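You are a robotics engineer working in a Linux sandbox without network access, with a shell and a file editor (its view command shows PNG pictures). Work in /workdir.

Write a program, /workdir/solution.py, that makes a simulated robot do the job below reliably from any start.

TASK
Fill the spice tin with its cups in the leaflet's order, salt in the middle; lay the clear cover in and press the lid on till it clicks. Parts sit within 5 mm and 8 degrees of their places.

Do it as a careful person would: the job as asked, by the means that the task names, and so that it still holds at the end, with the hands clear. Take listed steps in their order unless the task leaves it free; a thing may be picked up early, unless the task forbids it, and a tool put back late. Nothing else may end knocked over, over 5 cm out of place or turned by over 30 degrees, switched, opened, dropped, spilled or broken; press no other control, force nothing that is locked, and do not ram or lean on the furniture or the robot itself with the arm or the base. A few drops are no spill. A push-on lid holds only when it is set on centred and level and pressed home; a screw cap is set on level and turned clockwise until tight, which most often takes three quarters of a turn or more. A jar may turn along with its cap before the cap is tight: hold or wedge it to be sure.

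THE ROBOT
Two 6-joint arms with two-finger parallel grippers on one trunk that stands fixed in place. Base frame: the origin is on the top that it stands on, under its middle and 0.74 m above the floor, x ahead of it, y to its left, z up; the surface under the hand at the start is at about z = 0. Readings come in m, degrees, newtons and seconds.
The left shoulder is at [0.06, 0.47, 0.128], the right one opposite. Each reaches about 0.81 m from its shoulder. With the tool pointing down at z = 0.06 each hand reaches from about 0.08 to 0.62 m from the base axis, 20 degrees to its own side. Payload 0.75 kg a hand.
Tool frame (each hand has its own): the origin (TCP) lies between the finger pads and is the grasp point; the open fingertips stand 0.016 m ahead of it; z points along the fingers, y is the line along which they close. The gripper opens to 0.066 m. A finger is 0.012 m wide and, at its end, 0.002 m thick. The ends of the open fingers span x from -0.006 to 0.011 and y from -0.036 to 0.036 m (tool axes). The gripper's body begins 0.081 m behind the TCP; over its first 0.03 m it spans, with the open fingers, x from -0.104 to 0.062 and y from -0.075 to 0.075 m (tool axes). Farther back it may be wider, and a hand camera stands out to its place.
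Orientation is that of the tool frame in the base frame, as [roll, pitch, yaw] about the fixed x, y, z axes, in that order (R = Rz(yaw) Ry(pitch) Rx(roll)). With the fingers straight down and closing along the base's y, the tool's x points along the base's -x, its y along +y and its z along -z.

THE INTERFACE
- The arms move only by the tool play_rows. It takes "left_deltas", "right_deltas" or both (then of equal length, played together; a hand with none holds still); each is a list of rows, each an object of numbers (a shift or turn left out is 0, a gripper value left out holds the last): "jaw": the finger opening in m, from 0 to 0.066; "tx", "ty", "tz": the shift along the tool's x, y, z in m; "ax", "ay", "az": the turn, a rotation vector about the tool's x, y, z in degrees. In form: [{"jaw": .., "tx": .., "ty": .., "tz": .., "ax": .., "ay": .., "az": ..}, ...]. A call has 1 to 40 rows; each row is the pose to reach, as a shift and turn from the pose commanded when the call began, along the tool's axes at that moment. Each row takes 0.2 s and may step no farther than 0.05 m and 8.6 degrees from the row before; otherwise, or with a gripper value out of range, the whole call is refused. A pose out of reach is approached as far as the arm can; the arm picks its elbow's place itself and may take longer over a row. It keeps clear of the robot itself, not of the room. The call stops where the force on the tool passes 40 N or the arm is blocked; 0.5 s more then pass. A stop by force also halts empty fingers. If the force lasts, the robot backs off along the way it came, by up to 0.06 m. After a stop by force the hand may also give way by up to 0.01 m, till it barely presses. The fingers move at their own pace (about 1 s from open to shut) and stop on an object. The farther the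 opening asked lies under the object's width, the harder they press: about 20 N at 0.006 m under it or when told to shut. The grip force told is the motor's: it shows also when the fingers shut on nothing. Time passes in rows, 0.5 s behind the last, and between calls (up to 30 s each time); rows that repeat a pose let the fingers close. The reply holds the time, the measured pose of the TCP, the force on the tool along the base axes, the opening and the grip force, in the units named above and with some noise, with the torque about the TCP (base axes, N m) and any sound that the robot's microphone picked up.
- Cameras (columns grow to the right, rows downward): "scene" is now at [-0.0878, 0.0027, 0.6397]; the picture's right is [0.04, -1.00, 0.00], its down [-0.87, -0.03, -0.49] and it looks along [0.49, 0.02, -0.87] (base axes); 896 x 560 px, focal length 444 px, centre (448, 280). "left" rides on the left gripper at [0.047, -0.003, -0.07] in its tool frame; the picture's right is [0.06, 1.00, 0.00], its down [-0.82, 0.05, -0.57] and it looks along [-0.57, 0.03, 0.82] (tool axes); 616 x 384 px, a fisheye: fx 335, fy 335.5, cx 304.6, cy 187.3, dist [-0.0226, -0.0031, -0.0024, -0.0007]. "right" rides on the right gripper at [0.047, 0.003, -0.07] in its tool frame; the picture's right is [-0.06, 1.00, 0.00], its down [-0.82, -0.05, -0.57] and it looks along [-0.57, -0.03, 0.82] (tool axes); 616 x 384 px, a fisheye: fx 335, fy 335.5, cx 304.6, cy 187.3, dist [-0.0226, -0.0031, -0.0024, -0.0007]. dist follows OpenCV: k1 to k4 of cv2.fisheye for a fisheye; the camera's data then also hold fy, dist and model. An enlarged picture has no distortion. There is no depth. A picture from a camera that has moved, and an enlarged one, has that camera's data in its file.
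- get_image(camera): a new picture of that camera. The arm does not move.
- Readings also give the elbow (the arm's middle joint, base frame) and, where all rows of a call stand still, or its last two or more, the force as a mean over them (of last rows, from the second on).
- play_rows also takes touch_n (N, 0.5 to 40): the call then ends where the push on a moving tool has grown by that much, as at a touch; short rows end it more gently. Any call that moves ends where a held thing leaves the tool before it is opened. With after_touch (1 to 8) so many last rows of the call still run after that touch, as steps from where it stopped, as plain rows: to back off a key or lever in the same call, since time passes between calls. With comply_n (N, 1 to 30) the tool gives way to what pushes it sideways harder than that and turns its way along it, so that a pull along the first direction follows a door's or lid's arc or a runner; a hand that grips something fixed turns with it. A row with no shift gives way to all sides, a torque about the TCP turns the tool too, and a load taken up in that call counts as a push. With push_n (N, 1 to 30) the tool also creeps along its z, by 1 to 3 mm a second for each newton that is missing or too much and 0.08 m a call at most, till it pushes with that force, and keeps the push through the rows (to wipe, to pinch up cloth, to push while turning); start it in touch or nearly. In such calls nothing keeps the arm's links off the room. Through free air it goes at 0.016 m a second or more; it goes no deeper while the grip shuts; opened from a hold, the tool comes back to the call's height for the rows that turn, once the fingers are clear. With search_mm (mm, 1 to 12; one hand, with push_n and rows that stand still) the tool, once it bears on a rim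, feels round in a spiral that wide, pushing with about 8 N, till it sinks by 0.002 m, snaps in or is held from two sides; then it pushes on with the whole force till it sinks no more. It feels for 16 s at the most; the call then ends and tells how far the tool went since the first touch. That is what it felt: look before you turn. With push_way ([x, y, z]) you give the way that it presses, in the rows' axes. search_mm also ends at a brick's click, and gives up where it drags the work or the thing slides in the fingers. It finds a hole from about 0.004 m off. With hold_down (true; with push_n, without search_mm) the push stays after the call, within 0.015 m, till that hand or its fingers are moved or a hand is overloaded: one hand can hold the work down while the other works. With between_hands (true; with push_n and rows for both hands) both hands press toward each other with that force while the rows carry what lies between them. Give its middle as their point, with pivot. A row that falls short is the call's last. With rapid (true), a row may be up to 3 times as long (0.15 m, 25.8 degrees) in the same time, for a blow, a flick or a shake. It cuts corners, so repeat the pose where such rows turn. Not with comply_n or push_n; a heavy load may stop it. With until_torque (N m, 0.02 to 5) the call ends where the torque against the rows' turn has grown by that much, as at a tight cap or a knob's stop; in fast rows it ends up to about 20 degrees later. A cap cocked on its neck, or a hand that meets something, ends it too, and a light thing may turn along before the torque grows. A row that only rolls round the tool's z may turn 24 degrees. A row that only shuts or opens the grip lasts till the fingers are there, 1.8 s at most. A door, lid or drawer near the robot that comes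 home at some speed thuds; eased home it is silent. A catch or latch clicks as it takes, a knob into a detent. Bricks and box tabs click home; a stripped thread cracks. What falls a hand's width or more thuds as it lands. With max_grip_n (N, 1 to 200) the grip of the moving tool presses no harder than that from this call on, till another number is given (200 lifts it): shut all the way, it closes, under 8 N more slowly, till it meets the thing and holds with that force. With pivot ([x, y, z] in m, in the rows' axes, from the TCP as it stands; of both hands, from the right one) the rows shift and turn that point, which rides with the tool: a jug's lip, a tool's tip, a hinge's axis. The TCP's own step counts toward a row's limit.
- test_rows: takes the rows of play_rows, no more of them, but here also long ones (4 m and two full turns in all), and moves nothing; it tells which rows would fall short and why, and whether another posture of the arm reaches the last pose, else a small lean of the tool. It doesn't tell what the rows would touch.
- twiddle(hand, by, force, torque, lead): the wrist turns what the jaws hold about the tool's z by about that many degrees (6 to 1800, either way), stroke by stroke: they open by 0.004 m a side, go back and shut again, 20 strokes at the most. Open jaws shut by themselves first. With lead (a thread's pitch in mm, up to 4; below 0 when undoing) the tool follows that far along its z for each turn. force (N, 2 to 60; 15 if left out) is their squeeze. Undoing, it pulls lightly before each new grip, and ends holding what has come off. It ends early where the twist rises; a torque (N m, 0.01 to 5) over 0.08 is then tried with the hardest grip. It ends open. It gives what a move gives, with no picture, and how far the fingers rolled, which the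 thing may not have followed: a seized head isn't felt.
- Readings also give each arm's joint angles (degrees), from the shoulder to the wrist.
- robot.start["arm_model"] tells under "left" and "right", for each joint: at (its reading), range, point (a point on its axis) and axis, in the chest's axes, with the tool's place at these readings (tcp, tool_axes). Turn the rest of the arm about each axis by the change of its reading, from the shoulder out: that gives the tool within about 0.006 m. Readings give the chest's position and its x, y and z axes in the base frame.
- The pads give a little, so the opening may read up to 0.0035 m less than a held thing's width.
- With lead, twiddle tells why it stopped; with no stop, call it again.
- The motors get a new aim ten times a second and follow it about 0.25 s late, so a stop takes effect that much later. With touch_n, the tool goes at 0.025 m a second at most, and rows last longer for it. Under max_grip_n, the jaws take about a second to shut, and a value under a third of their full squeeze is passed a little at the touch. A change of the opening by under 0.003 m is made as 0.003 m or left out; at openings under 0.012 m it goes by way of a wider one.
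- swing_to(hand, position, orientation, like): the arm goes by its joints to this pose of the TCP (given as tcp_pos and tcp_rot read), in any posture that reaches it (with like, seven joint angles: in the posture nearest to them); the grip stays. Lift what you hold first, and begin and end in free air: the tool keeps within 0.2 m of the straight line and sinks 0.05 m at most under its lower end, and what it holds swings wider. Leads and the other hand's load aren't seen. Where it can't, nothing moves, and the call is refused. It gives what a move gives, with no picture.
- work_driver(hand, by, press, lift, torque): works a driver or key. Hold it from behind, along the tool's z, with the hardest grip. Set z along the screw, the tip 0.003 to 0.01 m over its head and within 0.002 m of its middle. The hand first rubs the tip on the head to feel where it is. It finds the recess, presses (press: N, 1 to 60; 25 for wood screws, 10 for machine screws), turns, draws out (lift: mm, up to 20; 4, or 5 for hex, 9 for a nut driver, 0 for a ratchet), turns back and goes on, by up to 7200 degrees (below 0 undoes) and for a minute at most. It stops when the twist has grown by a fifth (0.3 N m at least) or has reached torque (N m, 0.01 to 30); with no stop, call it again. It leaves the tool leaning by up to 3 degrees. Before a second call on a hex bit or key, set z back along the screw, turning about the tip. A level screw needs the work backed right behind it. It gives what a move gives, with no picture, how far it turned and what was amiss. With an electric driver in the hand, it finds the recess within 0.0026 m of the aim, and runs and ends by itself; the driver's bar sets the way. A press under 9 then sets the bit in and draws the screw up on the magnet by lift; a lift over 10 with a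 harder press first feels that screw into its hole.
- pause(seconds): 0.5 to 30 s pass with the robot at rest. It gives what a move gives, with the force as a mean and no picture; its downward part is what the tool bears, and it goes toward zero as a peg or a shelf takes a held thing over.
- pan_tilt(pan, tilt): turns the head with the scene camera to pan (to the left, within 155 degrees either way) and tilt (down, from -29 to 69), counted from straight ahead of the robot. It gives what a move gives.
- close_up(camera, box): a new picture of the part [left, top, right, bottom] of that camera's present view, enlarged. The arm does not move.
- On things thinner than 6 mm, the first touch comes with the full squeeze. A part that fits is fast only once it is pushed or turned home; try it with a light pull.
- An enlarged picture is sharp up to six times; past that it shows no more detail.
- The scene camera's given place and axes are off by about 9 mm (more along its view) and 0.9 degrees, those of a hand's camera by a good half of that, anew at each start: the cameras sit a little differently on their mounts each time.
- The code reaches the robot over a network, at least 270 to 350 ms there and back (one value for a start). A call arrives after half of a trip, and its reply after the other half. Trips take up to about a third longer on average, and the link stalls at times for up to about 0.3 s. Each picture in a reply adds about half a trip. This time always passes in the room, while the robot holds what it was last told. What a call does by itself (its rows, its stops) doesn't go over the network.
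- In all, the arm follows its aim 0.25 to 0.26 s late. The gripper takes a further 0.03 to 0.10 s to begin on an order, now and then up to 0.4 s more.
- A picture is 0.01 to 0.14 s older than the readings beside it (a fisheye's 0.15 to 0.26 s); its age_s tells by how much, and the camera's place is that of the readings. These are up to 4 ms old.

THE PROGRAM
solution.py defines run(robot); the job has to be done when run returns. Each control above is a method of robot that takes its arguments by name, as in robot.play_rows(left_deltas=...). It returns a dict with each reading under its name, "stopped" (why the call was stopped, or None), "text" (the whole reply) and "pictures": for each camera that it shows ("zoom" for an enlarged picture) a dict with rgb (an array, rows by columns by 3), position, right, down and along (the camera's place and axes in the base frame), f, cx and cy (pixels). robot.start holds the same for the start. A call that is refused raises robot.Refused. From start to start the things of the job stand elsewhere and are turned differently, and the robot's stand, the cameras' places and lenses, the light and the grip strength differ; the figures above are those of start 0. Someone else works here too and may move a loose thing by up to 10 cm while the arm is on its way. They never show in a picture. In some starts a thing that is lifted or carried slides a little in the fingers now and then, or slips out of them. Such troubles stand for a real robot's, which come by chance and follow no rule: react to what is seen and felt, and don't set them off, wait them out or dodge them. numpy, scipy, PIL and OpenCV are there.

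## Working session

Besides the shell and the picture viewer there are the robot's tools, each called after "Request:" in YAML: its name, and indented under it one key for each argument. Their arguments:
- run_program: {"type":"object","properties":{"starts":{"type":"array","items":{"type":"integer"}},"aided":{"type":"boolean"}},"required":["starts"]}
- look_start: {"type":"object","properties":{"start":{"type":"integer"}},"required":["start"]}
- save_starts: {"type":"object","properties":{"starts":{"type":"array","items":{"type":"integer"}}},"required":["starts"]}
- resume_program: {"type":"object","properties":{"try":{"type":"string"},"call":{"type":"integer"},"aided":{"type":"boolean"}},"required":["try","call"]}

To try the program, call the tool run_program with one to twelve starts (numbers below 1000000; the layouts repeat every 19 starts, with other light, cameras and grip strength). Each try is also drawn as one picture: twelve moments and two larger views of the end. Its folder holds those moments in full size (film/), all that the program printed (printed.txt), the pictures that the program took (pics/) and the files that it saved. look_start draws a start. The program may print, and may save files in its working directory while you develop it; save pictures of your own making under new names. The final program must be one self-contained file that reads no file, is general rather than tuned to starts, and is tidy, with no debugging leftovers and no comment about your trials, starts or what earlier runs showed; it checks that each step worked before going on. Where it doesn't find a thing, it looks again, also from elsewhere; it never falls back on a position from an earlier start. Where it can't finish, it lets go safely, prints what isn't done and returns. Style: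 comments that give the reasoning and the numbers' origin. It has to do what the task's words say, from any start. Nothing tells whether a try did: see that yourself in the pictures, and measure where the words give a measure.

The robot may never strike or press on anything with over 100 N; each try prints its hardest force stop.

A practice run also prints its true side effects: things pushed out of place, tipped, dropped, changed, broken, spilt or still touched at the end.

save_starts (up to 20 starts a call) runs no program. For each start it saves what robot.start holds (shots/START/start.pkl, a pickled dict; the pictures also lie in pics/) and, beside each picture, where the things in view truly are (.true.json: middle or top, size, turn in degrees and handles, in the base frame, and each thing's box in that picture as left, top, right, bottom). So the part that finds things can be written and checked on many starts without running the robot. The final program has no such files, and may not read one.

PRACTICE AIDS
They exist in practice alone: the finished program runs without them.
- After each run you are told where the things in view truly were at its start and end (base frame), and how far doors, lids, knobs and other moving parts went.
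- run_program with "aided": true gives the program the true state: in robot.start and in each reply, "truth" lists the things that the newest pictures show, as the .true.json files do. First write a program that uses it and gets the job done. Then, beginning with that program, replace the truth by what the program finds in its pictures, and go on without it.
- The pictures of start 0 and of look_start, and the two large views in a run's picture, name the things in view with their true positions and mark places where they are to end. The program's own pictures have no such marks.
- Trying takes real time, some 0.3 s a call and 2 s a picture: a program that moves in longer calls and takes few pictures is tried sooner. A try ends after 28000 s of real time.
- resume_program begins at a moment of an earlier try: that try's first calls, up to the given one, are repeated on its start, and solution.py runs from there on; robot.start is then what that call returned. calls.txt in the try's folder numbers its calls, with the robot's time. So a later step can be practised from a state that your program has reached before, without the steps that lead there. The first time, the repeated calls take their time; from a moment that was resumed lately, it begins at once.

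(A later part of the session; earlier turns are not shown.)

```bash
cd /workdir; cat src/p4*.py; cat src/p5*.py
```

```text
# ---------------------------------------------------------------- planning

HOVER = 0.06            # the hand looks at a part from this far back
CARRY_FOOT = 0.102      # carried parts clear the tin's rim by 28 mm
HEADINGS = np.arange(-180, 180, 5.0)
FALLEN = 40             # a cup that leans by more lies on its side, or on its head


def hold(shape, lean, ahead, depth):
    """A part in tool axes, gripped across its axis.  The fingers lean against the axis,
    and the middle of their pads lies ahead of it and under the part's top by so much."""
    to_tool = down(0, lean).T
    return Part(shape, PAD + to_tool @ [-ahead, 0, depth], to_tool @ Z)


def holds_for(part):
    """The holds to choose from, each with what it costs.  A lean adds reach, keeps the fingers
    off the tin's wall, and lets a fallen cup be stood up.  An offset or shallow grip keeps them
    off the next cups.  Where a lying cup leaves no room at its sides, it is taken by its ends."""
    holds = []
    for lean in [*range(-20, 36, 5), *range(-35, -136, -10), *range(45, 136, 10)]:
        if part.shape is not CUP:
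            variants = {(0, 0.0055): 0}
        elif -20 <= lean <= 35:
            variants = {(0, 0.015): 0, (0, 0.01): 0.4, (0, 0.0065): 1, (0.003, 0.0055): 1.5, (-0.003, 0.0055): 1.5}
        else:
            variants = {(0.003 * np.sign(lean), depth): 1 for depth in (0.01, 0.019)}
        holds += [(hold(part.shape, lean, ahead, depth), cost + 0.5 * (lean < 0))    # the camera sees less then
                  for (ahead, depth), cost in variants.items()
                  if ahead * lean >= 0 and abs(abs(lean) - part.tilt) < 70]
    if part.shape is CUP and part.tilt > FALLEN:
        holds += [(Part(CUP, PAD + 0.018 * Z + CUP.height / 2 * axis, axis), 2) for axis in (Y, -Y)]
    return holds


def hand_for(part, held, heading):
    """The pose (or poses) of a hand that holds `held` just where `part` is."""
    upright = align(down(0) @ held.axis, Z) @ down(0)
    axes = align(Z, part.axis) @ spin(heading, Z) @ upright
    return pose(part.top - axes @ held.top, axes)


class Stop:
    """One end of a move: the named part as it stands there, and what stands round it."""

    def __init__(self, scene, name, part, drops=(0,)):
        self.scene, self.name, self.part = scene, name, part
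        self.drops = drops      # how far over its place it may be let go
        self.in_tin = part.shape is CUP and inside(scene.tin, part)
        # Where it is, at carrying height, on its way in or out.  It passes the tin's rim well inside it.
        level = part if part.tilt > FALLEN else replace(part, axis=Z)
        inward = 0.25 * self.in_tin * (scene.tin.middle - part.middle)
        self.above = level.moved(pose([*inward[:2], max(CARRY_FOOT - level.lowest, 0.02)]))

    def opening(self, held):
        """Between the cups in the tin there is room for 2 mm a side only."""
        return min(width_of(held) + (0.004 if self.in_tin and self.part.tilt < FALLEN else 0.02), WIDE_OPEN)

    def gaps(self, points):
        """For each set of points, how near it comes to anything else."""
        return self.scene.gaps(self.name, self.part, points).min(1)

    def costs(self, arm, held, drop):
        """For each heading, how awkward it is to stand here with this hold."""
        poses = pose(drop * Z) @ hand_for(self.part, held, HEADINGS)
        hovers = poses @ pose(-HOVER * Z)
        slant = np.degrees(np.arccos(np.clip(-poses[:, 2, 2], -1, 1)))
        costs = np.maximum(arm.strain(poses), arm.strain(hand_for(self.above, held, HEADINGS)))
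        costs += drop / 0.006 + (slant / 42) ** 2
        costs[np.isinf(arm.strain(hovers)) | (slant > 60)] = np.inf
        possible = np.isfinite(costs)
        if possible.any():
            gaps = np.minimum(self.gaps(apply(poses[possible], finger_points(self.opening(held)))),
                              self.gaps(np.hstack([apply(T[possible], BODY) for T in (poses, hovers)])) - 0.008)
            ample, least = (0.004, -0.001) if self.in_tin else (0.012, 0.001)
            tight = np.maximum(ample - gaps, 0) / (ample - least)
            costs[possible] += np.where(tight > 1, np.inf, 6 * tight ** 2)
        return costs

    def best(self, arm, held):
        """The least cost of standing here with this hold, and its heading and drop."""
        costs = np.array([self.costs(arm, held, drop) for drop in self.drops])
        drop, heading = np.unravel_index(costs.argmin(), costs.shape)
        return costs.min(), HEADINGS[heading], self.drops[drop]

    def takes(self, arms, holds=None):
        """The ways to take the part from here, the easiest first."""
        takes = []
        for arm, (held, extra) in product(arms, holds or holds_for(self.part)):
            cost, heading, _ = self.best(arm, held)
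            if np.isfinite(cost):
                takes.append(Take(cost + extra, self, arm, held, heading))
        return sorted(takes, key=lambda take: take.cost)

    def easiest(self, takes):
        """The take after which the part is put down here most easily, with the cost of both; or None."""
        chosen, least = None, np.inf
        for take in takes:
            if take.cost < least and (cost := take.cost + self.best(take.arm, take.held)[0]) < least:
                chosen, least = replace(take, cost=cost), cost
        return chosen


@dataclass
class Take:
    cost: float
    source: Stop
    arm: Arm
    held: Part
    heading: float


# ---------------------------------------------------------------- the scene camera

# The spices' colours under white light, as red, green and blue.
SPICES = {"salt": (237, 237, 230), "oregano": (128, 146, 81), "chilli": (172, 60, 46), "turmeric": (241, 190, 66),
          "cumin": (100, 70, 47), "peppercorn": (77, 72, 66), "coriander": (189, 162, 112)}
SPICE_DEPTH = 0.009     # under the cup's rim
# A cup with one side over the board's edge leans by up to some 25 degrees.
CUP_AXES = [Z] + leaning([12, 24], 8)


def hue(colour):
    """Red and blue against green, and brightness, as logarithms: so a change of
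    light shifts all alike.  Brightness varies with shadow and counts for less."""
    red, green, blue = np.log(np.asarray(colour) + 10.0).T
    return np.stack([red - green, 0.7 * (blue - green), 0.35 * green], -1)


def at_height(point, eye, z):
    """Where the line of sight to a point passes this height."""
    return eye + (point - eye) * (z - eye[2]) / (point[2] - eye[2])


def inside(tin, part):
    return norm((part.middle - tin.top)[:2]) < TIN_BORE - 0.01


def cup_outline(cup, tin, eye):
    outline = cup.outline()
    return outline.only(past(tin, eye, outline.points))


def spice_colour(view, cup, tin):
    points = np.vstack([cup.circle(radius, SPICE_DEPTH, 24) for radius in (0.004, 0.008, 0.012, 0.016)])
    points = points[past(tin, view.eye, points)]
    colours = view.colours(points) if len(points) else np.empty((0, 3))
    colours = colours[~np.isnan(colours[:, 0])]
    return hue(np.median(colours, 0)) if len(colours) else np.full(3, 9.0)


def hollowness(view, cup, tin):
    """Evidence that a cup's top end is its mouth (over 0) or its foot (under 0).  In the mouth, the
    spice meets the far wall in an edge with a contrast of 6 or more; the flat foot has 3 or less there."""
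    edge = cup.circle(0.027, SPICE_DEPTH, 96)
    sights = view.eye - edge
    through = edge + SPICE_DEPTH * sights / (sights @ cup.axis)[:, None]
    edge = edge[(norm(through - cup.top) < 0.0245) & past(tin, view.eye, edge)]
    if unit(view.eye - cup.top) @ cup.axis < 0.35 or len(edge) < 15:
        return 0
    inward = unit(cup.top - SPICE_DEPTH * cup.axis - edge) - cup.axis
    bands = np.array([view.colours(edge + offset * inward) for offset in np.arange(-0.0015, 0.0016, 0.0003)])
    steps = contrast((bands[4:] - bands[:-4]) / grain(bands[2:-2]))
    return np.log(np.median(steps, 1).max() / 4.5 + 0.1)


def match_spices(names, colours, weights=1):
    """For each of these spices, the index of the colour that matches it best, allowing for the light's
    colour.  Weights tell how much each pairing is trusted.  A spice without a near match is left out."""
    known = hue([SPICES[name] for name in names])
    light = np.zeros(3)
    for _ in range(3):
        misfit = norm(colours[None] - light - known[:, None])
        spices, picks = linear_sum_assignment(weights * np.exp(-(misfit / 0.25) ** 2), maximize=True)
        light = np.median(colours[picks] - known[spices], 0)
    return {names[spice]: pick for spice, pick in zip(spices, picks) if misfit[spice, pick] < 0.33}


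def in_line(part, other, eye):
    """Whether two fits lie on one line of sight, and so are of one thing."""
    return part.shape is other.shape and norm(np.cross(part.middle - other.middle, unit(other.middle - eye))) < 0.02


def board_outline():
    corners = np.c_[BOARD_HALF * [[1, 1], [-1, 1], [-1, -1], [1, -1]], np.zeros(4)]
    return Outline.join([Outline.edge(corners[k - 1], corners[k], 20) for k in range(4)])


class Scene:
    """What stands where, as the scene camera sees it."""
    # The corners of four overlapping close-ups of the table within the arms' reach.
    QUARTERS = [((x0, y0), (x1, y1)) for x0, x1 in ((-0.06, 0.26), (0.24, 0.58))
                for y0, y1 in ((-0.52, 0.01), (-0.01, 0.52))]

    def __init__(self, robot):
        self.robot = robot
        self.parts = {}
        self.mount = np.eye(4)      # the camera's true place, in the axes of its given one
        self.whole = self.board = None
        self.earlier = None         # the whole view when nothing was missing

    @property
    def tin(self):
        return self.parts["tin"]

    def aim(self, pan, tilt):
        self.robot.pan_tilt(pan=pan, tilt=tilt)
        self.look()

    def look(self):
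        picture = self.robot.get_image(camera="scene")["pictures"]["scene"]
        self.whole = View(picture, View.given_place(picture) @ self.mount)
        return self.whole

    def close_up(self, points):
        pixels = self.whole.project(points)
        box = np.clip([pixels.min(0), pixels.max(0)], 0, self.whole.image.shape[1::-1])
        picture = self.robot.close_up(camera="scene", box=box.ravel().tolist())["pictures"]["zoom"]
        return View(picture, View.given_place(picture) @ self.mount)

    def close_up_over(self, low, high):
        corners = product((low[0] - 0.03, high[0] + 0.03), (low[1] - 0.03, high[1] + 0.03), [0.04])
        return self.close_up(np.array(list(corners)))

    def close_up_of(self, part, margin=0.015):
        return self.close_up(np.vstack([part.circle(part.shape.radius + margin, depth) for depth in (-0.02, 0.03)]))

    def find_tin(self):
        """Find the tin, and level the camera on it: its rim is a level circle at a known height."""
        rim = BOARD_TOP + TIN.height
        heights = rim + np.array([0, -0.02, 0.02, -0.04, 0.04])     # the camera may be far off along its view
        for _, rough in search(self.whole, TIN, (0.05, -0.4), (0.55, 0.4), 4, heights, doubt=(0.015, 2)):
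            view = self.close_up_of(rough, 0.03)
            tin, quality = fit_part(view, replace(rough, axis=Z), 0.015, 2, 0.01)
            lid = Part(LID, tin.top + LID.rings[-1][0] * Z, Z)      # its ring is as large as the tin's rim
            if quality > max(TIN.least, fit_part(view, lid, 0.01, 2, 0.005)[1]) and between(tin.axis, Z) < 5:
                if "tin" not in self.parts:
                    along = view.place[:3, 2]
                    change = pose(along * (rim - tin.top[2]) / along[2]) @ about(tin.top, align(tin.axis, Z))
                    self.mount = inverse(view.place) @ change @ view.place
                    self.whole.place, tin = change @ self.whole.place, tin.moved(change)
                self.parts["tin"] = Part(TIN, at_height(tin.top, self.whole.eye, rim), Z)
                return
        if "tin" not in self.parts:     # else the lid may hide it; the hands check it in any case
            raise Trouble("the tin was not found")

    def find_board(self):
        top_view = TopView(self.whole, (0, -0.6), (0.7, 0.6), BOARD_TOP)
        turns = [pose(axes=spin(angle, Z)) for angle in range(-15, 16)]
        for _, place, which in top_view.peaks([board_outline().moved(T) for T in turns], 1):
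            rough = pose(place) @ turns[which]
            motion, quality = fit(self.whole, board_outline().moved(rough), place, [0.004, 0.004, 0.002, 0, 0, 1], 6)
            if quality > 0.3:
                self.board = pose(-BOARD_TOP * Z) @ motion @ rough
                return
        raise Trouble("the board was not found")

    def read_leaflet(self):
        """Each spice's angle in the ring (None for the middle), in the order of filling.  The leaflet's
        steps fill the ring clockwise from the left; its last drawing shows it from above at half size."""
        angles = 90 - 60 * np.arange(6)
        middles = RING / 2 * toward(angles)
        circles = [(0 * Z, TIN.radius / 2)] + [(middle, CUP.radius / 2) for middle in middles]
        drawing = Outline.join([Part(CUP, middle, Z).ring(0, radius, radius, 32) for middle, radius in circles])
        sheet = self.board @ pose([BOARD_HALF[0] + 0.02, 0, 0], spin(-60, Y))
        low, high = np.array([[-0.02, -0.27], [0.17, -0.04]])
        view = self.close_up(apply(sheet, np.array(list(product(*zip(low, high), [0])))))
        view.place = inverse(sheet) @ view.place
        for _, place, _ in TopView(view, low, high, 0).peaks([drawing], 3):
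            motion, quality = fit(view, drawing.moved(pose(place)), place, [0.004, 0.004, 0.02, 3, 3, 3], 12)
            discs = [Part(CUP, place + middle, Z).moved(motion).circle(0.007) for middle in middles]
            printed = np.nan_to_num([np.median(view.colours(disc), 0) for disc in discs])
            picks = match_spices(list(SPICES)[1:], hue(printed / 0.6))      # the print is that much darker
            if quality > 0.45 and len(picks) == len(angles):
                return {"salt": None, **{name: angles[picks[name]] for name in sorted(picks, key=picks.get)}}
        raise Trouble("the leaflet was not read")

    def printed(self, part):
        """Whether this is one of the leaflet's drawings."""
        x, y, _ = apply(inverse(self.board), part.top)
        return x > BOARD_HALF[0] and abs(y) < LEAFLET_HALF + 0.05

    def survey(self):
        """Find the cups, the lid and the cover, wherever they are."""
        found = {CUP: [], LID: [], COVER: []}
        for low, high in self.QUARTERS:
            view = self.close_up_over(low, high)
            for shape, count, axes in ((CUP, 10, CUP_AXES), (LID, 2, [Z]), (COVER, 4, [Z])):
                for quality, part in search(view, shape, low, high, count, [BOARD_TOP + shape.height], axes):
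                    if not self.printed(part) and not inside(self.tin, part) and abs(part.foot[2]) < 0.035:
                        colour = spice_colour(view, part, self.tin) if shape is CUP else None
                        found[shape].append((quality, part, colour))
        before, self.parts = self.parts, {"tin": self.tin}
        for name, shape, least in (("lid", LID, 0.4), ("cover", COVER, 0.3)):
            free = [(quality, part) for quality, part, _ in found[shape] if quality > least
                    and all(norm((part.top - other.top)[:2]) > 0.1 for other in self.parts.values())]
            if free:
                self.parts[name] = max(free, key=lambda entry: entry[0])[1]
        self.name_cups(found[CUP] + self.cups_in_tin(), before)

    def gaps(self, name, part, points):
        """How far points on or near the named part are from the table and all other things."""
        x, y, z = np.moveaxis(apply(inverse(self.board), points), -1, 0)
        # The table's height is known better than the places of things: it needs 5 mm less of a margin.
        floor = z + 0.005 - BOARD_TOP * (abs(x) < BOARD_HALF[0] + 0.005) * (abs(y) < BOARD_HALF[1] + 0.005)
        # The leaflet leans back from the board's far edge by 30 degrees; some of that is kept as a margin.
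        leaflet = np.maximum(BOARD_HALF[0] + 0.003 + 0.4 * z - x, abs(y) - LEAFLET_HALF)
        return np.min([floor, leaflet] + [other.gap(points, other is self.tin and inside(other, part))
                                          for key, other in self.parts.items()
                                          if key != name and norm(other.top - part.top) < other.shape.radius + 0.25], 0)

    def fallen(self, view, name, point, reach=0.06):
        """The named part, lying any way up near a point: fits as (quality, part), the best first.
        Those that would float, or sink into something, are left out."""
        shape = {"cover": COVER, "lid": LID}.get(name, CUP)

        def possible(part):
            points = np.vstack([part.outline().points, part.circle(shape.grip_width / 2, shape.height)])
            return (abs(self.gaps(name, part, points).min()) < 0.02 and not self.printed(part)
                    and not any(in_line(part, other, view.eye) for key, other in self.parts.items() if key != name))

        found = []
        for part in islice(filter(possible, search_fallen(view, shape, point, reach)), 20):
            for doubt in ((0.01, 8, 0.008), (0.005, 4, 0.003)):     # the silhouette changes with the pose
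                part, quality = fit_part(view, part, *doubt, self.tin)
            if quality > 0.3 and possible(part):
                found.append((quality, part))
        return sorted(found, key=lambda entry: -entry[0])

    def changes(self):
        """The spots whose look has changed most since nothing was missing."""
        grid = np.moveaxis(np.mgrid[-0.05:0.56:0.004, -0.55:0.55:0.004, 0.04:1], 0, -1)[:, :, 0]
        now, then = (view.sample(view.project(grid)) for view in (self.look(), self.earlier or self.whole))
        change = cv2.blur(np.minimum(contrast((now - then) / grain(then)), 20), (14, 14))   # over a cup's width
        cells = np.argwhere((change == maximum_filter(change, 21)) & (change > 4))
        return [grid[cell] for cell in sorted(map(tuple, cells), key=lambda cell: -change[cell])[:5]]

    def measure(self, name):
        """Measure a loose part in a close-up of its own, trying each way that it may lean.
        Returns whether it is there."""
        part = self.parts.get(name)
        if part is None or part.shape is CUP and inside(self.tin, part):
            return part is not None
        view = self.close_up_of(part)
        axes = [part.axis] + (CUP_AXES[:1] + CUP_AXES[9:] if part.shape is CUP else [])
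        part, quality = max((fit_part(view, replace(part, axis=axis), 0.005, 5, 0.008) for axis in axes),
                            key=lambda result: result[1])
        self.parts[name] = replace(part, axis=Z) if part.tilt < 4 else part
        # The mouth of a lying cup passes fairly well for that of a leaning one.
        rivals = self.fallen(view, name, part.middle) if part.tilt > 4 else []
        return quality > max([part.shape.least] + [score for score, rival in rivals if rival.tilt > FALLEN])

    def shows(self, part):
        """Whether the cover or the lid sits in its place.  Of the cover, only the knob shows in the tin."""
        view = self.close_up_of(self.tin)
        outline = part.outline_from(view.eye)
        if part.shape is COVER:
            outline = outline.only(norm((outline.points - part.top)[:, :2]) < 0.02)
        motion, quality = fit(view, outline, part.top, [0.003, 0.003, 0.002, 1, 1, 0], 25)
        seen = part.moved(motion)
        return quality > 0.3 and norm(seen.top - part.top) < 0.005 and seen.tilt < 3

    def cups_in_tin(self):
        view = self.close_up_of(self.tin)
        cups = []
        middle = self.seat(None).top
        heights = middle[2] + np.array([0, CUP.height])     # one that has dropped may stand on the others
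        for quality, rough in search(view, CUP, middle - 0.065, middle + 0.065, 12, heights):
            if quality > 0.2 and inside(self.tin, rough):
                cup, quality = self.fit_in_tin(view, rough)
                cups.append((quality, cup, spice_colour(view, cup, self.tin)))
        return cups

    def names_in_tin(self):
        return [name for name, part in self.parts.items() if part.shape is CUP and inside(self.tin, part)]

    def check_tin(self):
        """Measure the tin and the cups in it again, in one close-up."""
        view = self.close_up_of(self.tin)
        tin, quality = fit_part(view, self.tin, (0.003, 0.003, 0.0003), 0.2, 0.012)
        if quality < 0.45:
            raise Trouble("the tin is not where it was")
        self.parts["tin"] = Part(TIN, np.r_[tin.top[:2], self.tin.top[2]], Z)
        for name in self.names_in_tin():
            self.parts[name], quality = self.fit_in_tin(view, self.parts[name])
            if quality < 0.33:
                raise Trouble(f"the {name} cup is not where it was put")

    def fit_in_tin(self, view, rough):
        """A cup in the tin.  One that stands on the floor is measured best at the floor's known height."""
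        outline = cup_outline(rough, self.tin, view.eye)
        motion, quality = fit(view, outline, rough.top, [0.004] * 3 + [5, 5, 0], 30)
        cup, floor = rough.moved(motion), self.seat(None).top[2]
        if abs(cup.top[2] - floor) < 0.006 and between(cup.axis, Z) < 4:
            cup = Part(CUP, at_height(cup.top, view.eye, floor), Z)
            motion, quality = fit(view, cup_outline(cup, self.tin, view.eye), cup.top, [0.001, 0.001, 0, 0, 0, 0], 3)
            cup = cup.moved(motion)
        return cup, quality

    def name_cups(self, candidates, before):
        """Name the cups by their spices' colours.  One that stands where a cup stood is likely that one."""
        cups = []
        for entry in sorted(candidates, key=lambda entry: -entry[0]):
            if entry[0] > 0.33 and all(cup.gap(entry[1].middle) > 0.01 and not in_line(entry[1], cup, self.whole.eye)
                                       for _, cup, _ in cups):
                cups.append(entry)
        if cups:
            weights = [[min(quality, 0.7) + 0.3 * (name in before and norm(before[name].top - cup.top) < 0.01)
                        for quality, cup, _ in cups] for name in SPICES]
            colours = np.array([colour for _, _, colour in cups])
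            for name, pick in match_spices(list(SPICES), colours, np.array(weights)).items():
                self.parts[name] = cups[pick][1]

    def seat(self, angle):
        """A cup in its place: in the middle (None), or in the ring at this angle."""
        offset = 0 if angle is None else RING * self.board[:3, :3] @ toward(angle)
        return Part(CUP, self.tin.foot + offset + (TIN_FLOOR + CUP.height) * Z, Z)

    def room_at(self, angle, name):
        """The spot within 2 mm of a seat that best clears the other cups' rims, on which a cup
        would catch.  The wall is higher and only guides it, so it needs no margin."""
        seat = self.seat(angle)
        shifts = np.array(list(product(*[np.arange(-0.002, 0.0021, 0.00025)] * 2, [0])))
        tops = seat.top + shifts[norm(shifts) < 0.0021]
        costs = norm(tops - seat.top) ** 2
        costs[norm((tops - self.tin.top)[:, :2]) > TIN_BORE - CUP.radius] = np.inf
        for other in set(self.names_in_tin()) - {name}:
            gaps = norm((tops - self.parts[other].top)[:, :2]) - 2 * CUP.radius
            costs += 3 * np.maximum(0.0035 - gaps, 0) ** 2
        return Part(CUP, tops[costs.argmin()], Z)
```

```bash
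cd /workdir; cat src/p6*.py
```

```text
# ---------------------------------------------------------------- the job

STEPS = ("filling the tin", "laying the cover in", "pressing the lid on")


class Job:
    def __init__(self, robot):
        self.arms = [Arm(robot, side) for side in ("left", "right")]
        self.scene = Scene(robot)
        self.order = None           # see Scene.read_leaflet
        self.steps_done = 0
        self.nudges = Counter()
        self.take = None            # how the part in the hand was taken

    # ---- what a hand's camera measures

    def sight(self, arm, name, part):
        """A part that is about to be gripped."""
        seen, quality = fit_part(arm.look(), part, 0.005, 3, 0.012, self.scene.tin)
        if quality < part.shape.least:
            raise Trouble(f"the {name} is not where it was")
        return replace(seen, axis=Z) if seen.tilt < 3 else seen

    def check_hold(self, arm, name):
        """Measure how the part sits in the fingers now.  Returns the picture, with the part masked out."""
        for _ in range(2):
            if not arm.holds():
                raise Trouble(f"the {name} has slipped out of the fingers")
            view = arm.look(masked=arm.held.shape is not CUP)      # a cup is all between the fingers
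            T = arm.pose
            part = arm.held.moved(T)
            clear = copy.deepcopy(view)
            if part.shape is COVER:     # the tin's rim would be taken for the cover's faint edge
                clear.mask(*self.scene.tin.opaque())
            # Between flat pads it can only slide in their plane, and swing about the line between them.
            motion, quality = fit(clear, part.outline_from(view.eye), apply(T, PAD),
                                  [0.003, 0.001, 0.004, 1.5, 4, 1.5], 45, T[:3, :3])
            if quality > part.shape.least:
                break
            arm.set_jaw(0)
        else:
            raise Trouble(f"the {name} does not sit in the fingers as it should")
        part = part.moved(motion)
        arm.held = part.moved(inverse(T))
        view.mask(*part.opaque(), *arm.finger_pieces(T))
        return view

    def sight_place(self, arm, name, place):
        """Where this arm sees a place in the tin, past the part that it holds.
        The cups that are in the tin already give further rims to go by."""
        view, tin = self.check_hold(arm, name), self.scene.tin
        outline = Outline.join([tin.outline(192)] + [cup_outline(self.scene.parts[other], tin, view.eye)
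                                                     for other in self.scene.names_in_tin()])
        outline = outline.only(~np.isnan(view.colours(outline.points)[:, 0]))
        if len(outline.points) < 25:    # all but hidden: go by the scene camera
            return place
        motion, quality = fit(view, outline, place.top, [0.002] * 3 + [0.5] * 3, 25)
        if quality < 0.3:
            raise Trouble("the tin is not where it was")
        return place.moved(motion)

    def views_of(self, point, distance, wishes):
        """Pictures of a point by the nearer hand that can take them."""
        for arm in sorted(self.arms, key=lambda arm: norm(point - arm.link.shoulder)):
            views = []
            for T in arm.viewpoints(point, distance, wishes):
                arm.travel(T)
                views.append(arm.look())
            if views:
                arm.travel(arm.rest_pose())
                return views
        return []

    def suspects(self, name):
        """Where a missing part may lie.  The scene camera looks where something has changed, and into the
        tin; then the hands look there from above, and at last all over the table."""
        scene = self.scene
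        spots = scene.changes() + [scene.tin.middle]
        found = [entry for spot in spots
                 for entry in scene.fallen(scene.close_up_over(spot - 0.07, spot + 0.07), name, spot)[:1]]
        yield from (part for _, part in sorted(found, key=lambda entry: -entry[0]))
        table = [np.array(spot) for spot in product((0.42, 0.15), (-0.3, 0, 0.3), [0.03])]
        for spot, reach in [*product(spots, [0.06]), *product(table, [0.16])]:
            for view in self.views_of(spot, 0.3, [(-90 * np.sign(spot[1] + 0.01), -20)]):
                yield from (part for quality, part in scene.fallen(view, name, spot, reach)[:1] if quality > 0.4)

    def find(self, name):
        """Look for a part that has fallen over or is hidden.  It counts as found once two of a hand's
        views agree on it.  These look from both ends of its axis too, to tell a cup's mouth from its foot."""
        scene = self.scene
        for rough in self.suspects(name):
            wishes = np.array([(0, 15), (90, -15), (180, 15), (-90, -15)]) + [heading_of(rough.axis), 0]
            views = self.views_of(rough.middle, 0.19 + rough.shape.radius, wishes)
            fits = [entry for view in views for entry in scene.fallen(view, name, rough.middle, 0.03)[:1]]
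            for _, part in sorted(fits, key=lambda entry: -entry[0]):
                if sum(norm(other.middle - part.middle) < 0.01 and abs(other.axis @ part.axis) > 0.98
                       for _, other in fits) > 1:
                    scene.parts[name] = self.mouth_first(part, views) if part.shape is CUP else part
                    return
        raise Trouble(f"the {name} was not found")

    def mouth_first(self, cup, views):
        """The cup, turned end for end if its mouth proves to be at the other end."""
        evidence = 0
        for view, (sign, guess) in product(views, ((1, cup), (-1, cup.flipped()))):
            seen, quality = fit_part(view, guess, 0.004, 4, 0.008, self.scene.tin)
            evidence += sign * hollowness(view, seen, self.scene.tin) if quality > 0.3 else 0
        return cup if evidence > 0 else cup.flipped()

    # ---- picking up and putting down

    def approach(self, take, name):
        """Bring the fingers to a part, measuring it twice on the way.  Returns it as measured."""
        arm, part, opening = take.arm, take.source.part, take.source.opening(take.held)
        arm.set_jaw(max(opening, part.shape.grip_width))    # the fingers must not hide it
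        arm.travel(hand_for(part, take.held, take.heading) @ pose(-HOVER * Z))
        part = self.sight(arm, name, part)
        arm.step(hand_for(part, take.held, take.heading) @ pose(-0.035 * Z))
        part = self.sight(arm, name, part)
        if opening < arm.opening - 0.003:
            arm.set_jaw(opening)
        T = hand_for(part, take.held, take.heading)
        if abs(arm.ease(T, -T[:3, 2])) > 0.005:
            raise Trouble(f"the fingers did not get down to the {name}")
        return part

    def pick(self, take, name):
        arm, source = take.arm, take.source
        part = self.approach(take, name)
        arm.set_jaw(0)
        if abs(arm.opening - width_of(take.held)) > 0.006:
            arm.set_jaw(source.opening(take.held))
            raise Trouble(f"the fingers did not close on the {name}")
        arm.held, arm.clicked = part.moved(inverse(arm.pose)), False
        self.take = take
        del self.scene.parts[name]
        arm.step(pose((0.045 if source.in_tin else 0.025) * Z) @ arm.pose)
        if part.tilt < FALLEN:
            self.check_hold(arm, name)
        arm.travel(hand_for(source.above, arm.held, take.heading))

    def put_down(self, arm, stop, heading):
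        """Set the held part down outside the tin, where some millimetres do not matter."""
        arm.travel(hand_for(stop.above, arm.held, heading))
        arm.ease(hand_for(stop.part, arm.held, heading), aside=0.005)
        self.release(arm, stop.opening(arm.held))

    def lower(self, arm, name, goal, gate, slack):
        """Carry the held part over its goal in the tin, and lower it till at most `slack` is
        left.  Its foot first stops at the height `gate`, just over what it could catch on."""
        cost, heading, drop = goal.best(arm, arm.held)
        if np.isinf(cost):
            raise Trouble(f"the {name} cannot be put in as it is held")
        arm.travel(hand_for(goal.above, arm.held, heading))
        rise, aside = gate - goal.part.foot[2], np.zeros(3)
        T = pose(rise * Z) @ hand_for(self.sight_place(arm, name, goal.part), arm.held, heading)
        arm.ease(T, unit(apply(arm.pose - T, arm.held.foot)), 0.002)
        for _ in range(3):
            place = self.sight_place(arm, name, goal.part).moved(pose(aside))
            T = hand_for(place, arm.held, heading)
            arm.ease(pose(rise * Z) @ T, aside=0.0008)
            if drop + arm.ease(pose(drop * Z) @ T, stride=0.012) < slack:
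                return
            self.check_hold(arm, name)      # it may have slid down in the fingers, and so be in already
            part = arm.held.moved(arm.pose)
            left = (part.top - place.top)[2]
            if left < slack:
                return
            if between(part.axis, place.axis) > 0.7:    # it tips away from what it has caught on
                aside += 0.0012 * unit(part.axis - place.axis)
            arm.step(pose((rise - left + 0.003) * Z) @ arm.pose)
        raise Trouble(f"the {name} catches on something on its way in")

    def release(self, arm, opening):
        arm.set_jaw(opening)
        arm.held = None
        self.withdraw(arm)

    def withdraw(self, arm):
        """Back out along the fingers, and go to rest."""
        if arm.pose[2, 3] < 0.16:
            arm.step(arm.pose @ pose(-0.025 * Z))
            arm.step(arm.pose @ pose(-(HOVER - 0.025) * Z), 0.02)
        arm.travel(arm.rest_pose())

    def clear_hands(self):
        """Put back what a hand still holds, and bring both to rest."""
        for arm in self.arms:
            if arm.holds():
                arm.step(pose(max(CARRY_FOOT - arm.held.moved(arm.pose).lowest, 0.005) * Z) @ arm.pose)
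                self.put_down(arm, self.take.source, self.take.heading)
            elif arm.pose[2, 3] < 0.16:
                self.withdraw(arm)
            arm.swing_to_rest()

    def free_spots(self, name):
        """Points on the board with room for this part round them."""
        radius = self.scene.parts[name].shape.radius
        x, y = BOARD_HALF - radius - 0.015
        spots = apply(self.scene.board, np.array(list(product(np.linspace(-x, x, 4), np.linspace(-y, y, 11),
                                                              [BOARD_TOP]))))
        gaps = np.min([norm((spots - other.middle)[:, :2]) - other.shape.radius - radius
                       for key, other in self.scene.parts.items() if key != name], 0)
        return spots[gaps > 0.015]

    def relays(self, name, may_lay):
        """Places to put a part down at on its way, each with the stop that must follow and an extra cost.  A cup
        that is hard to stand up at once is first laid down with its mouth toward a shoulder, the easiest way."""
        part = self.scene.parts[name]
        for spot in self.free_spots(name):
            standing = Stop(self.scene, name, Part(part.shape, spot + part.shape.height * Z, Z))
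            way = 5 * norm(spot - part.middle)      # the longer it is carried, the likelier it slips
            yield standing, self.goal(name), way
            for arm in self.arms if may_lay and part.tilt > FALLEN else ():
                axis = toward(heading_of(arm.link.shoulder - spot))
                lying = Part(CUP, spot + CUP.radius * Z + CUP.height / 2 * axis, axis)
                yield Stop(self.scene, name, lying), standing, way + 8

    def relay(self, name, may_lay=True):
        """Stand a part that cannot go straight to its place on a free spot of the board."""
        takes = Stop(self.scene, name, self.scene.parts[name]).takes(self.arms)
        moves = [(take.cost + extra, take, stop, following) for stop, following, extra in self.relays(name, may_lay)
                 if (take := stop.easiest(takes))]
        for _, take, stop, following in sorted(moves, key=lambda move: move[0]):
            onward = following.easiest(stop.takes(self.arms))
            if onward and onward.cost < 10:
                self.pick(take, name)
                self.put_down(take.arm, stop, stop.best(take.arm, take.held)[1])
                self.scene.parts[name] = stop.part
                return self.relay(name, False) if stop.part.tilt > FALLEN else self.scene.survey()
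        raise Trouble(f"no hand can move the {name}")

    # ---- the steps

    def goal(self, name):
        tin = self.scene.tin
        if name == "lid":
            return Stop(self.scene, name, Part(LID, tin.top + (LID.height - LID_SKIRT) * Z, Z))
        if name == "cover":
            return Stop(self.scene, name, Part(COVER, self.scene.seat(None).top + COVER.height * Z, Z))
        # Between close neighbours there is no room for the fingertips, and a cup that
        # is two thirds in can only slide down into its place: it may be let go early.
        return Stop(self.scene, name, self.scene.room_at(self.order[name], name), (0, 0.004, 0.008))

    def fetch(self, name):
        """Pick a part up so that it can go to its place.  Returns the arm, or
        None if the part could only be moved to where that will be possible."""
        if not self.scene.measure(name):
            self.find(name)
        elif None not in map(self.scene.parts.get, self.order):
            self.scene.earlier = self.scene.look()
        part = self.scene.parts[name]
        goal = self.goal(name)
        take = goal.easiest(Stop(self.scene, name, part).takes(self.arms))
        taken = part.shape is CUP and any(self.scene.parts[other].gap(goal.part.middle) < CUP.radius - 0.004
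                                          for other in set(self.scene.names_in_tin()) - {name})
        if take is None or taken or part.tilt > FALLEN:
            self.relay(name)
            return None
        self.pick(take, name)
        return take.arm

    def put_cup(self, name):
        if arm := self.fetch(name):
            goal = self.goal(name)
            self.lower(arm, name, goal, goal.part.top[2] + 0.007, 0.014)
            self.release(arm, goal.opening(arm.held))
            self.scene.parts[name] = goal.part
            self.scene.check_tin()

    def nudge(self, name):
        """Shift a cup to its seat.  There is no room to grip it, so the fingertips
        go 6 mm into its mouth, which is clear of the spice, and spread till they fill it."""
        self.nudges[name] += 1
        cup, seat = self.scene.parts[name], self.scene.seat(self.order[name])
        holds = [(hold(replace(CUP, grip_width=0.026), lean, 0, 0.001), 0) for lean in range(-10, 31, 5)]
        takes = Stop(self.scene, name, cup).takes(self.arms, holds)
        if not takes:
            raise Trouble(f"no hand can reach into the {name} cup")
        arm = takes[0].arm
        seen = self.approach(takes[0], name)
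        arm.set_jaw(0.042)
        for _ in range(2):
            arm.step(pose(seat.top - cup.top) @ hand_for(seen, takes[0].held, takes[0].heading), 0.003)
        self.release(arm, 0.03)
        self.scene.parts[name] = seat
        self.scene.check_tin()

    def fill(self):
        """One move toward a full tin.  What is out of order is set right before the next cup goes in."""
        cups = {name: self.scene.parts.get(name) for name in self.order}
        misses = {name: norm(cups[name].top - self.scene.seat(self.order[name]).top)
                  for name in self.scene.names_in_tin()}
        lost = [name for name, cup in cups.items() if cup is None]
        # The camera measures a cup to about 1 mm, so 3.5 mm keeps it within the 5 mm allowed.
        off = [name for name, miss in misses.items() if miss > 0.0035 or cups[name].tilt > 0]
        strays = [name for name in off if misses[name] > 0.02 or cups[name].tilt > 0 or self.nudges[name] > 3]
        waiting = [name for name in cups if name not in misses]
        if strays:      # these may hide others
            self.put_cup(max(strays, key=lambda name: cups[name].top[2]))
            self.nudges.clear()
        elif lost:
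            self.find(lost[0])
            self.relay(lost[0])
        elif off:
            self.nudge(max(off, key=misses.get))
        elif waiting:
            self.put_cup(waiting[0])
        else:
            self.steps_done += 1

    def put_cover(self):
        if arm := self.fetch("cover"):
            goal = self.goal("cover")
            self.lower(arm, "cover", goal, self.scene.tin.top[2] + 0.02, 0.005)
            self.release(arm, goal.opening(arm.held))
            if not self.scene.shows(goal.part):
                raise Trouble("the cover does not lie in its place")
            self.steps_done += 1

    def put_lid(self):
        if arm := self.fetch("lid"):
            goal = self.goal("lid")
            self.lower(arm, "lid", goal, self.scene.tin.top[2] + 0.007, 0.004)
            # The arm is a spring of about 1 N/mm: lower its command till the lid clicks.
            touching = arm.aim
            for depth in np.arange(0.004, 0.08, 0.004):
                if arm.clicked or arm.push > 32 or arm.play([pose(-depth * Z) @ touching])["stopped"]:
                    break
            arm.play([touching])
            if not arm.clicked:
                raise Trouble("the lid did not click")
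            self.release(arm, goal.opening(arm.held))
            if not self.scene.shows(goal.part):
                raise Trouble("the lid has clicked, but does not sit in its place")
            self.steps_done += 1

    def work(self):
        """Take stock, and go on from wherever the job stands."""
        self.clear_hands()
        self.scene.aim(0, 60)
        self.scene.find_tin()
        self.scene.find_board()
        self.order = self.order or self.scene.read_leaflet()
        for arm in self.arms:
            if not arm.calibrated:
                calibrate(arm, self.scene.tin)
                arm.travel(arm.rest_pose())
        self.scene.survey()
        for _ in range(20):     # a job without mishaps takes ten moves
            (self.fill, self.put_cover, self.put_lid)[self.steps_done]()
            if self.steps_done == len(STEPS):
                return
        raise Trouble("the moves make no headway")


def run(robot):
    job = Job(robot)
    troubles = Counter()
    # Mishaps come by chance, so many are borne; the same one five times over will not go away.
    while troubles.total() < 20 and max(troubles.values(), default=0) < 5:
        try:
            job.work()
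            print("Done: the cups, the cover and the lid are in their places.")
            return
        except (Trouble, robot.Refused) as trouble:
            print("Trouble:", trouble)
            troubles[str(trouble)] += 1
            for arm in job.arms:
                arm.shunned.append(arm.pose)
    try:
        job.clear_hands()
    except (Trouble, robot.Refused) as trouble:
        print("Trouble:", trouble)
    print("Not done:", ", ".join(STEPS[job.steps_done:]))
```

```bash
cd /workdir; cat devtail.py; cat tail_job.py; cat tail_lay.py; cat t3.py; cat t16.py; cat lg.sh
```

```text
# ======== development only
import pickle, time, traceback
np.set_printoptions(precision=4,suppress=True,linewidth=220)
import builtins
_LOG=open('log.txt','w')
def print(*a,**k):
    builtins.print(*a,file=_LOG,flush=True)
    if a and str(a[0]).startswith(('Trouble','Not done','Done')): builtins.print('t=%.0f'%DEV['t'],*a)
DEV=dict(n=0,fits=[],truth={},calls=[],t=0)
class Proxy:
    def __init__(s,robot): s.r=robot; s.start=robot.start; s.Refused=robot.Refused; s.note(robot.start)
    def note(s,rep):
        for t in rep.get('truth') or []: DEV['truth'][t['name']]=t
        for k,p in (rep.get('pictures') or {}).items(): p['tag']='%03d_%s'%(DEV['n']+sum(c[1]=='pan_tilt' for c in DEV['calls']),k)
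        DEV['t']=rep.get('t',DEV['t'])
    def __getattr__(s,name):
        f=getattr(s.r,name)
        def g(**kw):
            DEV['n']+=1; rep=f(**kw); s.note(rep)
            DEV['calls'].append((DEV['n'],name,kw,{k:v for k,v in rep.items() if k!='pictures'}))
            if name=='play_rows':
                extra=[l for l in rep['text'].split('\n') if not l.startswith(('t:','left_','right_','chest','head','left joints','right joints'))]
                if extra: print('   [%d]'%DEV['n'],' / '.join(extra)[:300])
            return rep
        return g
_vi=View.__init__
def _init(s,picture,place): _vi(s,picture,place); s.tag=picture.get('tag')
View.__init__=_init
_fit=fit
def fit(view,outline,pivot,doubt,reach,axes=np.eye(3),**k):
    m,q=_fit(view,outline,pivot,doubt,reach,axes,**k)
    import sys
    fr=sys._getframe(1); who=fr.f_code.co_name+'<'+fr.f_back.f_code.co_name
    if 'search' not in who:
        DEV['fits'].append(dict(tag=view.tag,who=who,place=view.place.copy(),mask=np.packbits(np.isnan(view.image[...,0])),outline=(outline.points,outline.along,outline.half),pivot=pivot,doubt=doubt,reach=reach,axes=axes,motion=m,q=q))
        print('   fit',view.tag,who,'q %.2f'%q,'shift',np.round((apply(m,pivot)-pivot)*1e3,1),'turn',np.round(turn_of(m),1))
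    return m,q
_step=Arm.step
def _st(s,T,*a,**k):
    p0=s.pose; _step(s,T,*a,**k); e=(s.pose-T)[:3,3]*1e3; A=spin(s.angles[0],Z)
    print('   step[%d] z %.1f err r,t,z'%(DEV['n'],s.pose[2,3]*1e3),np.round(e@A,1),'rot',np.round(turn_of(s.pose[:3,:3]@T[:3,:3].T)@A,1),'way',s.way[:3],'trim',np.round(s.trim[:3],2),'bend %.0f'%s.angles[2])
Arm.step=_st
def true_rel():
    T=DEV['truth']
    if 'round spice tin' not in T: return
    c=np.array(T['round spice tin']['centre']); out=['tin %s'%c]
    for n,t in T.items():
        d=np.array(t.get('centre',[9,9,9]))-c
        if norm(d[:2])<0.09 and 'round' not in n and 'board' not in n: out.append('%s r%.0f a%.1f z%.0f t%s'%(n[:4],norm(d[:2])*1e3,heading_of(d),t['centre'][2]*1e3,t.get('tilt')))
    print('   TRUE',' | '.join(out))
def dev_run(f,robot):
    try: f(Proxy(robot))
    except Exception: print(traceback.format_exc()); builtins.print(traceback.format_exc()[-400:])
    finally: pickle.dump(DEV,open("dev.pkl","wb"))

_so=solve_offsets
def solve_offsets(a,tin,s):
    m=_so(a,tin,s); print('CAL',a.side,len(s),'miss %.1f'%(m*1e3),a.offsets.round(1),(a.shift*1e3).round(1),((a.mount-a.given_mount)[:3,3]*1e3).round(1),turn_of(inverse(a.given_mount)@a.mount).round(1)); return m
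_ch=Job.check_hold
def _c(s,arm,name):
    v=_ch(s,arm,name); print('   held',name,(arm.held.top*1e3).round(1),'axis',np.degrees(arm.held.axis[:2]).round(1),'op',arm.opening); return v
Job.check_hold=_c
_ct=Scene.check_tin
def _t(s,*a):
    names=s.names_in_tin(); r=_ct(s,*a); true_rel(); print('   SEEN',' | '.join('%s r%.1f a%.1f z%.1f t%.0f'%(n[:4],norm((s.parts[n].top-s.tin.top)[:2])*1e3,heading_of(s.parts[n].top-s.tin.top),s.parts[n].top[2]*1e3,between(s.parts[n].axis,Z)) for n in names)); return r
Scene.check_tin=_t
_run=run
def run(robot): dev_run(_run,robot)
KNOWN={}
def _mouth(self,name,part,agreeing):
    best=min(KNOWN.values(),key=lambda k:norm(k.middle-part.middle)) if KNOWN else part
    print('MOUTH',name,'found',part.middle.round(3),part.axis.round(2),'known',best.middle.round(3),best.axis.round(2),'views',len(agreeing))
    return part if part.axis@best.axis>0 else part.flipped()
if ORACLE: Job.mouth_up=_mouth
_pd=Job.put_down
def _put(s,arm,stop,heading):
    print('PUT',arm.side,stop.part.middle.round(3),stop.part.axis.round(2),'held axis',arm.held.axis.round(2)); _pd(s,arm,stop,heading); KNOWN['x']=stop.part
Job.put_down=_put
def record(job,name,known):
    S=job.scene; S.aim(0,60); t=DEV['truth'][name+' cup']; off=S.tin.middle-DEV['truth']['round spice tin']['centre']; c=np.array(t['centre'])+off
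    builtins.print(name,'tilt',t['tilt'],'r %.0f z %.0f'%(1e3*norm((c-S.tin.top)[:2]),c[2]*1e3),'moved %.0f'%(1e3*norm(c-known.middle)),end='; ')
    if t['tilt']<40 or not RECORD: return
    v=S.close_up_of(Part(CUP,c+0.019*Z,Z),0.03); views=[(v.tag,v.place,None)]; h=heading_of(known.axis)
    for arm in job.arms:
        vp=arm.viewpoints(c,0.22,[(h,15),(h+180,15)])
        for T in vp:
            arm.travel(T); v=arm.look(); views.append((v.tag,v.place,arm.finger_pieces(arm.pose)))
        if vp: arm.travel(arm.rest_pose())
    DEV.setdefault('views',[]).append(dict(name=name,key=name+' cup',truth=dict(DEV['truth']),off=off,board=S.board,views=views,axis=known.axis,parts={n:(p.top,p.axis) for n,p in S.parts.items()}))
def lay(job,name,rng,where):
    S=job.scene; S.measure(name); part=S.parts[name]; home=part.middle
    takes=Stop(S,name,part).takes(job.arms,[(hold(CUP,l,0.003*np.sign(l),0.019),0) for l in (45,55,65,-45,-55)])
    for _ in range(400):
        ax=toward(rng.uniform(0,360))
        if where=='out':
            c=home+rng.uniform(0,1)*(S.tin.top-home)+rng.normal(0,0.06,3)
            x,y,_=apply(inverse(S.board),c); c[2]=CUP.radius+BOARD_TOP*(abs(x)<BOARD_HALF[0])*(abs(y)<BOARD_HALF[1])+0.001
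            if norm((c-S.tin.top)[:2])<0.1 or x>0.125 or abs(abs(x)-BOARD_HALF[0])<0.03 or abs(abs(y)-BOARD_HALF[1])<0.03: continue
        else:
            c=S.tin.top+rng.uniform(0,0.055)*toward(rng.uniform(0,360)); c[2]=BOARD_TOP+TIN_FLOOR+CUP.radius+0.003+CUP.height*(where=='top')
            if where=='top' and min([9]+[norm((S.parts[n].top-c)[:2]) for n in S.names_in_tin()])>0.035: continue
        lying=Part(CUP,c+ax*0.019,ax); pts=np.vstack([lying.circle(0.028,d) for d in (0,0.019,0.038)])
        if not all(o.gap(pts).min()>0.002 for n,o in S.parts.items() if n!=name): continue
        stop=Stop(S,name,lying); take=stop.easiest(takes)
        if take and take.cost<16:
            job.pick(take,name); job.put_down(take.arm,stop,stop.best(take.arm,take.held)[1]); return lying
def _go(robot):
    job=Job(robot); job.clear_hands(); S=job.scene
    S.aim(0,60); S.find_tin(); S.find_board(); job.order=S.read_leaflet()
    for arm in job.arms:
        calibrate(arm,S.tin); arm.travel(arm.rest_pose())
    S.survey()
    rng=np.random.default_rng(int(abs(robot.start['left_tcp_pos'][0])*1e4)+SEED)
    def stock():
        job.clear_hands(); S.aim(0,60); S.find_tin(); S.survey()
    for i,name in enumerate(job.order):
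        if i>=LAST: break
        try:
            if rng.random()<0.6 and name in S.parts and name not in S.names_in_tin():
                where=rng.choice(['out','out','in','top'] if i>1 else ['out','in'])
                print('LAY',name,where); known=lay(job,name,rng,where)
                if known: record(job,name,known); stock()
        except Trouble as t: print('Trouble (laying):',t); stock()
        for attempt in range(8):
            try:
                if name in S.names_in_tin() and S.parts[name].tilt==0 and norm(S.parts[name].top-S.seat(job.order[name]).top)<0.0035 and len(S.parts)==10: break
                print('FILL',name); job.fill()
            except Trouble as t:
                print('Trouble:',t)
                for arm in job.arms: arm.shunned.append(arm.pose)
                stock()
        else:
            builtins.print('FAILED',name); break
    builtins.print()
def run(robot): dev_run(_go,robot)
from dev import *
# planner over the 19 layouts with true positions
ORDER = {"salt": None, "oregano": 90, "chilli": 30, "turmeric": -30, "cumin": -90, "peppercorn": -150, "coriander": 150}
st=pickle.load(open('shots/0/start.pkl','rb'))
class R: start=st
job=Job(R); S=job.scene
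def load(s):
    T=truth_of(s); P={}
    def mk(n,sh):
        c=np.array(T[n]['centre']); ax=turn(-T[n].get('tilt',0)*Y)@Z
        return Part(sh,c+ax*sh.height/2,ax)
    for n in ORDER: P[n]=mk(n+' cup',CUP)
    tin=P['tin']=mk('round spice tin',TIN); P['cover']=mk('clear cover',COVER); P['lid']=mk('spice tin lid',LID)
    b=T.get('dark wooden board') or dict(centre=[tin.top[0],0,0],yaw=-90)
    S.parts=P; S.board=pose(np.r_[b['centre'][:2],0],spin(b['yaw']+90,Z))
def lean(h): return np.degrees(np.arctan2(-h.axis[0],-h.axis[2]))
if __name__=='__main__':
  for s in range(19):
    load(s); P=S.parts; tin=S.tin
    out=[]; t0=time.time()
    for n in list(ORDER)+['cover','lid']:
        if n=='cover': g=Part(COVER, S.seat(None).top + COVER.height * Z, Z); dr=(0,)
        elif n=='lid': g=Part(LID, tin.top + (LID.height - LID_SKIRT) * Z, Z); dr=(0,)
        else: g=S.room_at(ORDER[n],n); dr=(0,.004,.008)
        goal=Stop(S,n,g,dr)
        m=goal.easiest(Stop(S,n,P[n]).takes(job.arms)); P[n]=g
        if m: c,_,d=goal.best(m.arm,m.held)
        out.append('%s%3d %4.1f%s'%(m.arm.side[0],round(lean(m.held)),m.cost+c,' v'[int(d>0)]) if m else '    -     ')
    print('%2d'%s,'|'.join(out),'%.1fs'%(time.time()-t0))
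from t3 import *
# lying cups: can they be stood up?
rng=np.random.default_rng(int(sys.argv[2]) if len(sys.argv)>2 else 0); job.order=ORDER; names=list(ORDER); res=Counter()
mode=sys.argv[1]
for trial in range(24):
    s=int(rng.integers(19)); load(s); k=int(rng.integers(7)); name=names[k]; P=S.parts; home=P[name].middle
    for n in names[:k]: P[n]=S.seat(ORDER[n])
    for _ in range(500):
        ax=toward(rng.uniform(0,360))
        if mode=='out':
            c=home+rng.uniform(0,1)*(S.tin.top-home)+rng.normal(0,0.03,3)
            x,y,_=apply(inverse(S.board),c); c[2]=CUP.radius+BOARD_TOP*(abs(x)<BOARD_HALF[0])*(abs(y)<BOARD_HALF[1])
            if norm((c-S.tin.top)[:2])<0.1 or x>0.125: continue
        else:
            c=S.tin.top+rng.uniform(0,0.06)*toward(rng.uniform(0,360)); c[2]=BOARD_TOP+TIN_FLOOR+CUP.radius+CUP.height*(mode=='top')
            if mode=='top' and min([9]+[norm((P[n].top-c)[:2]) for n in names[:k]])>0.03: continue
        part=Part(CUP,c+ax*0.019,ax); pts=np.vstack([part.circle(0.028,d) for d in (0,0.019,0.038)])
        if all(o.gap(pts,n=='tin' and mode!='out').min()>-0.001 for n,o in P.items() if n!=name): break
    else: continue
    P[name]=part; t0=time.time()
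    takes=Stop(S,name,part).takes(job.arms); out='notake' if not takes else 'norelay'; info=''
    if takes:
      moves = [(take.cost + extra, take, stop, following) for stop, following, extra in job.relays(name,True) if (take := stop.easiest(takes))]
      for _,take,stop,following in sorted(moves,key=lambda m:m[0]):
        if (on:=following.easiest(stop.takes(job.arms))) and on.cost<10:
            out='direct' if stop.part.tilt<40 else 'two'; info='%s lean %.0f end %d cost %.1f + %.1f'%(take.arm.side,lean(take.held),abs(take.held.axis[1])>.7,take.cost,stop.best(take.arm,take.held)[0]); break
    res[out]+=1; print(s,name,c.round(3),'head %.0f'%heading_of(ax),out,info,'%.0fs'%(time.time()-t0),flush=True)
print(res)
#!/bin/bash
# lg.sh RUN [grep -v pattern]: compact log
cat runs/$1*/log.txt | grep -v "fit_part<<genexpr>\|fit_in_tin<\|find_tin\|find_board\|find_mount\|<check_tin" | grep -v "${2:-zzzz}" | sed 's/ sd \[.*//; s/  */ /g' | cut -c1-220
```

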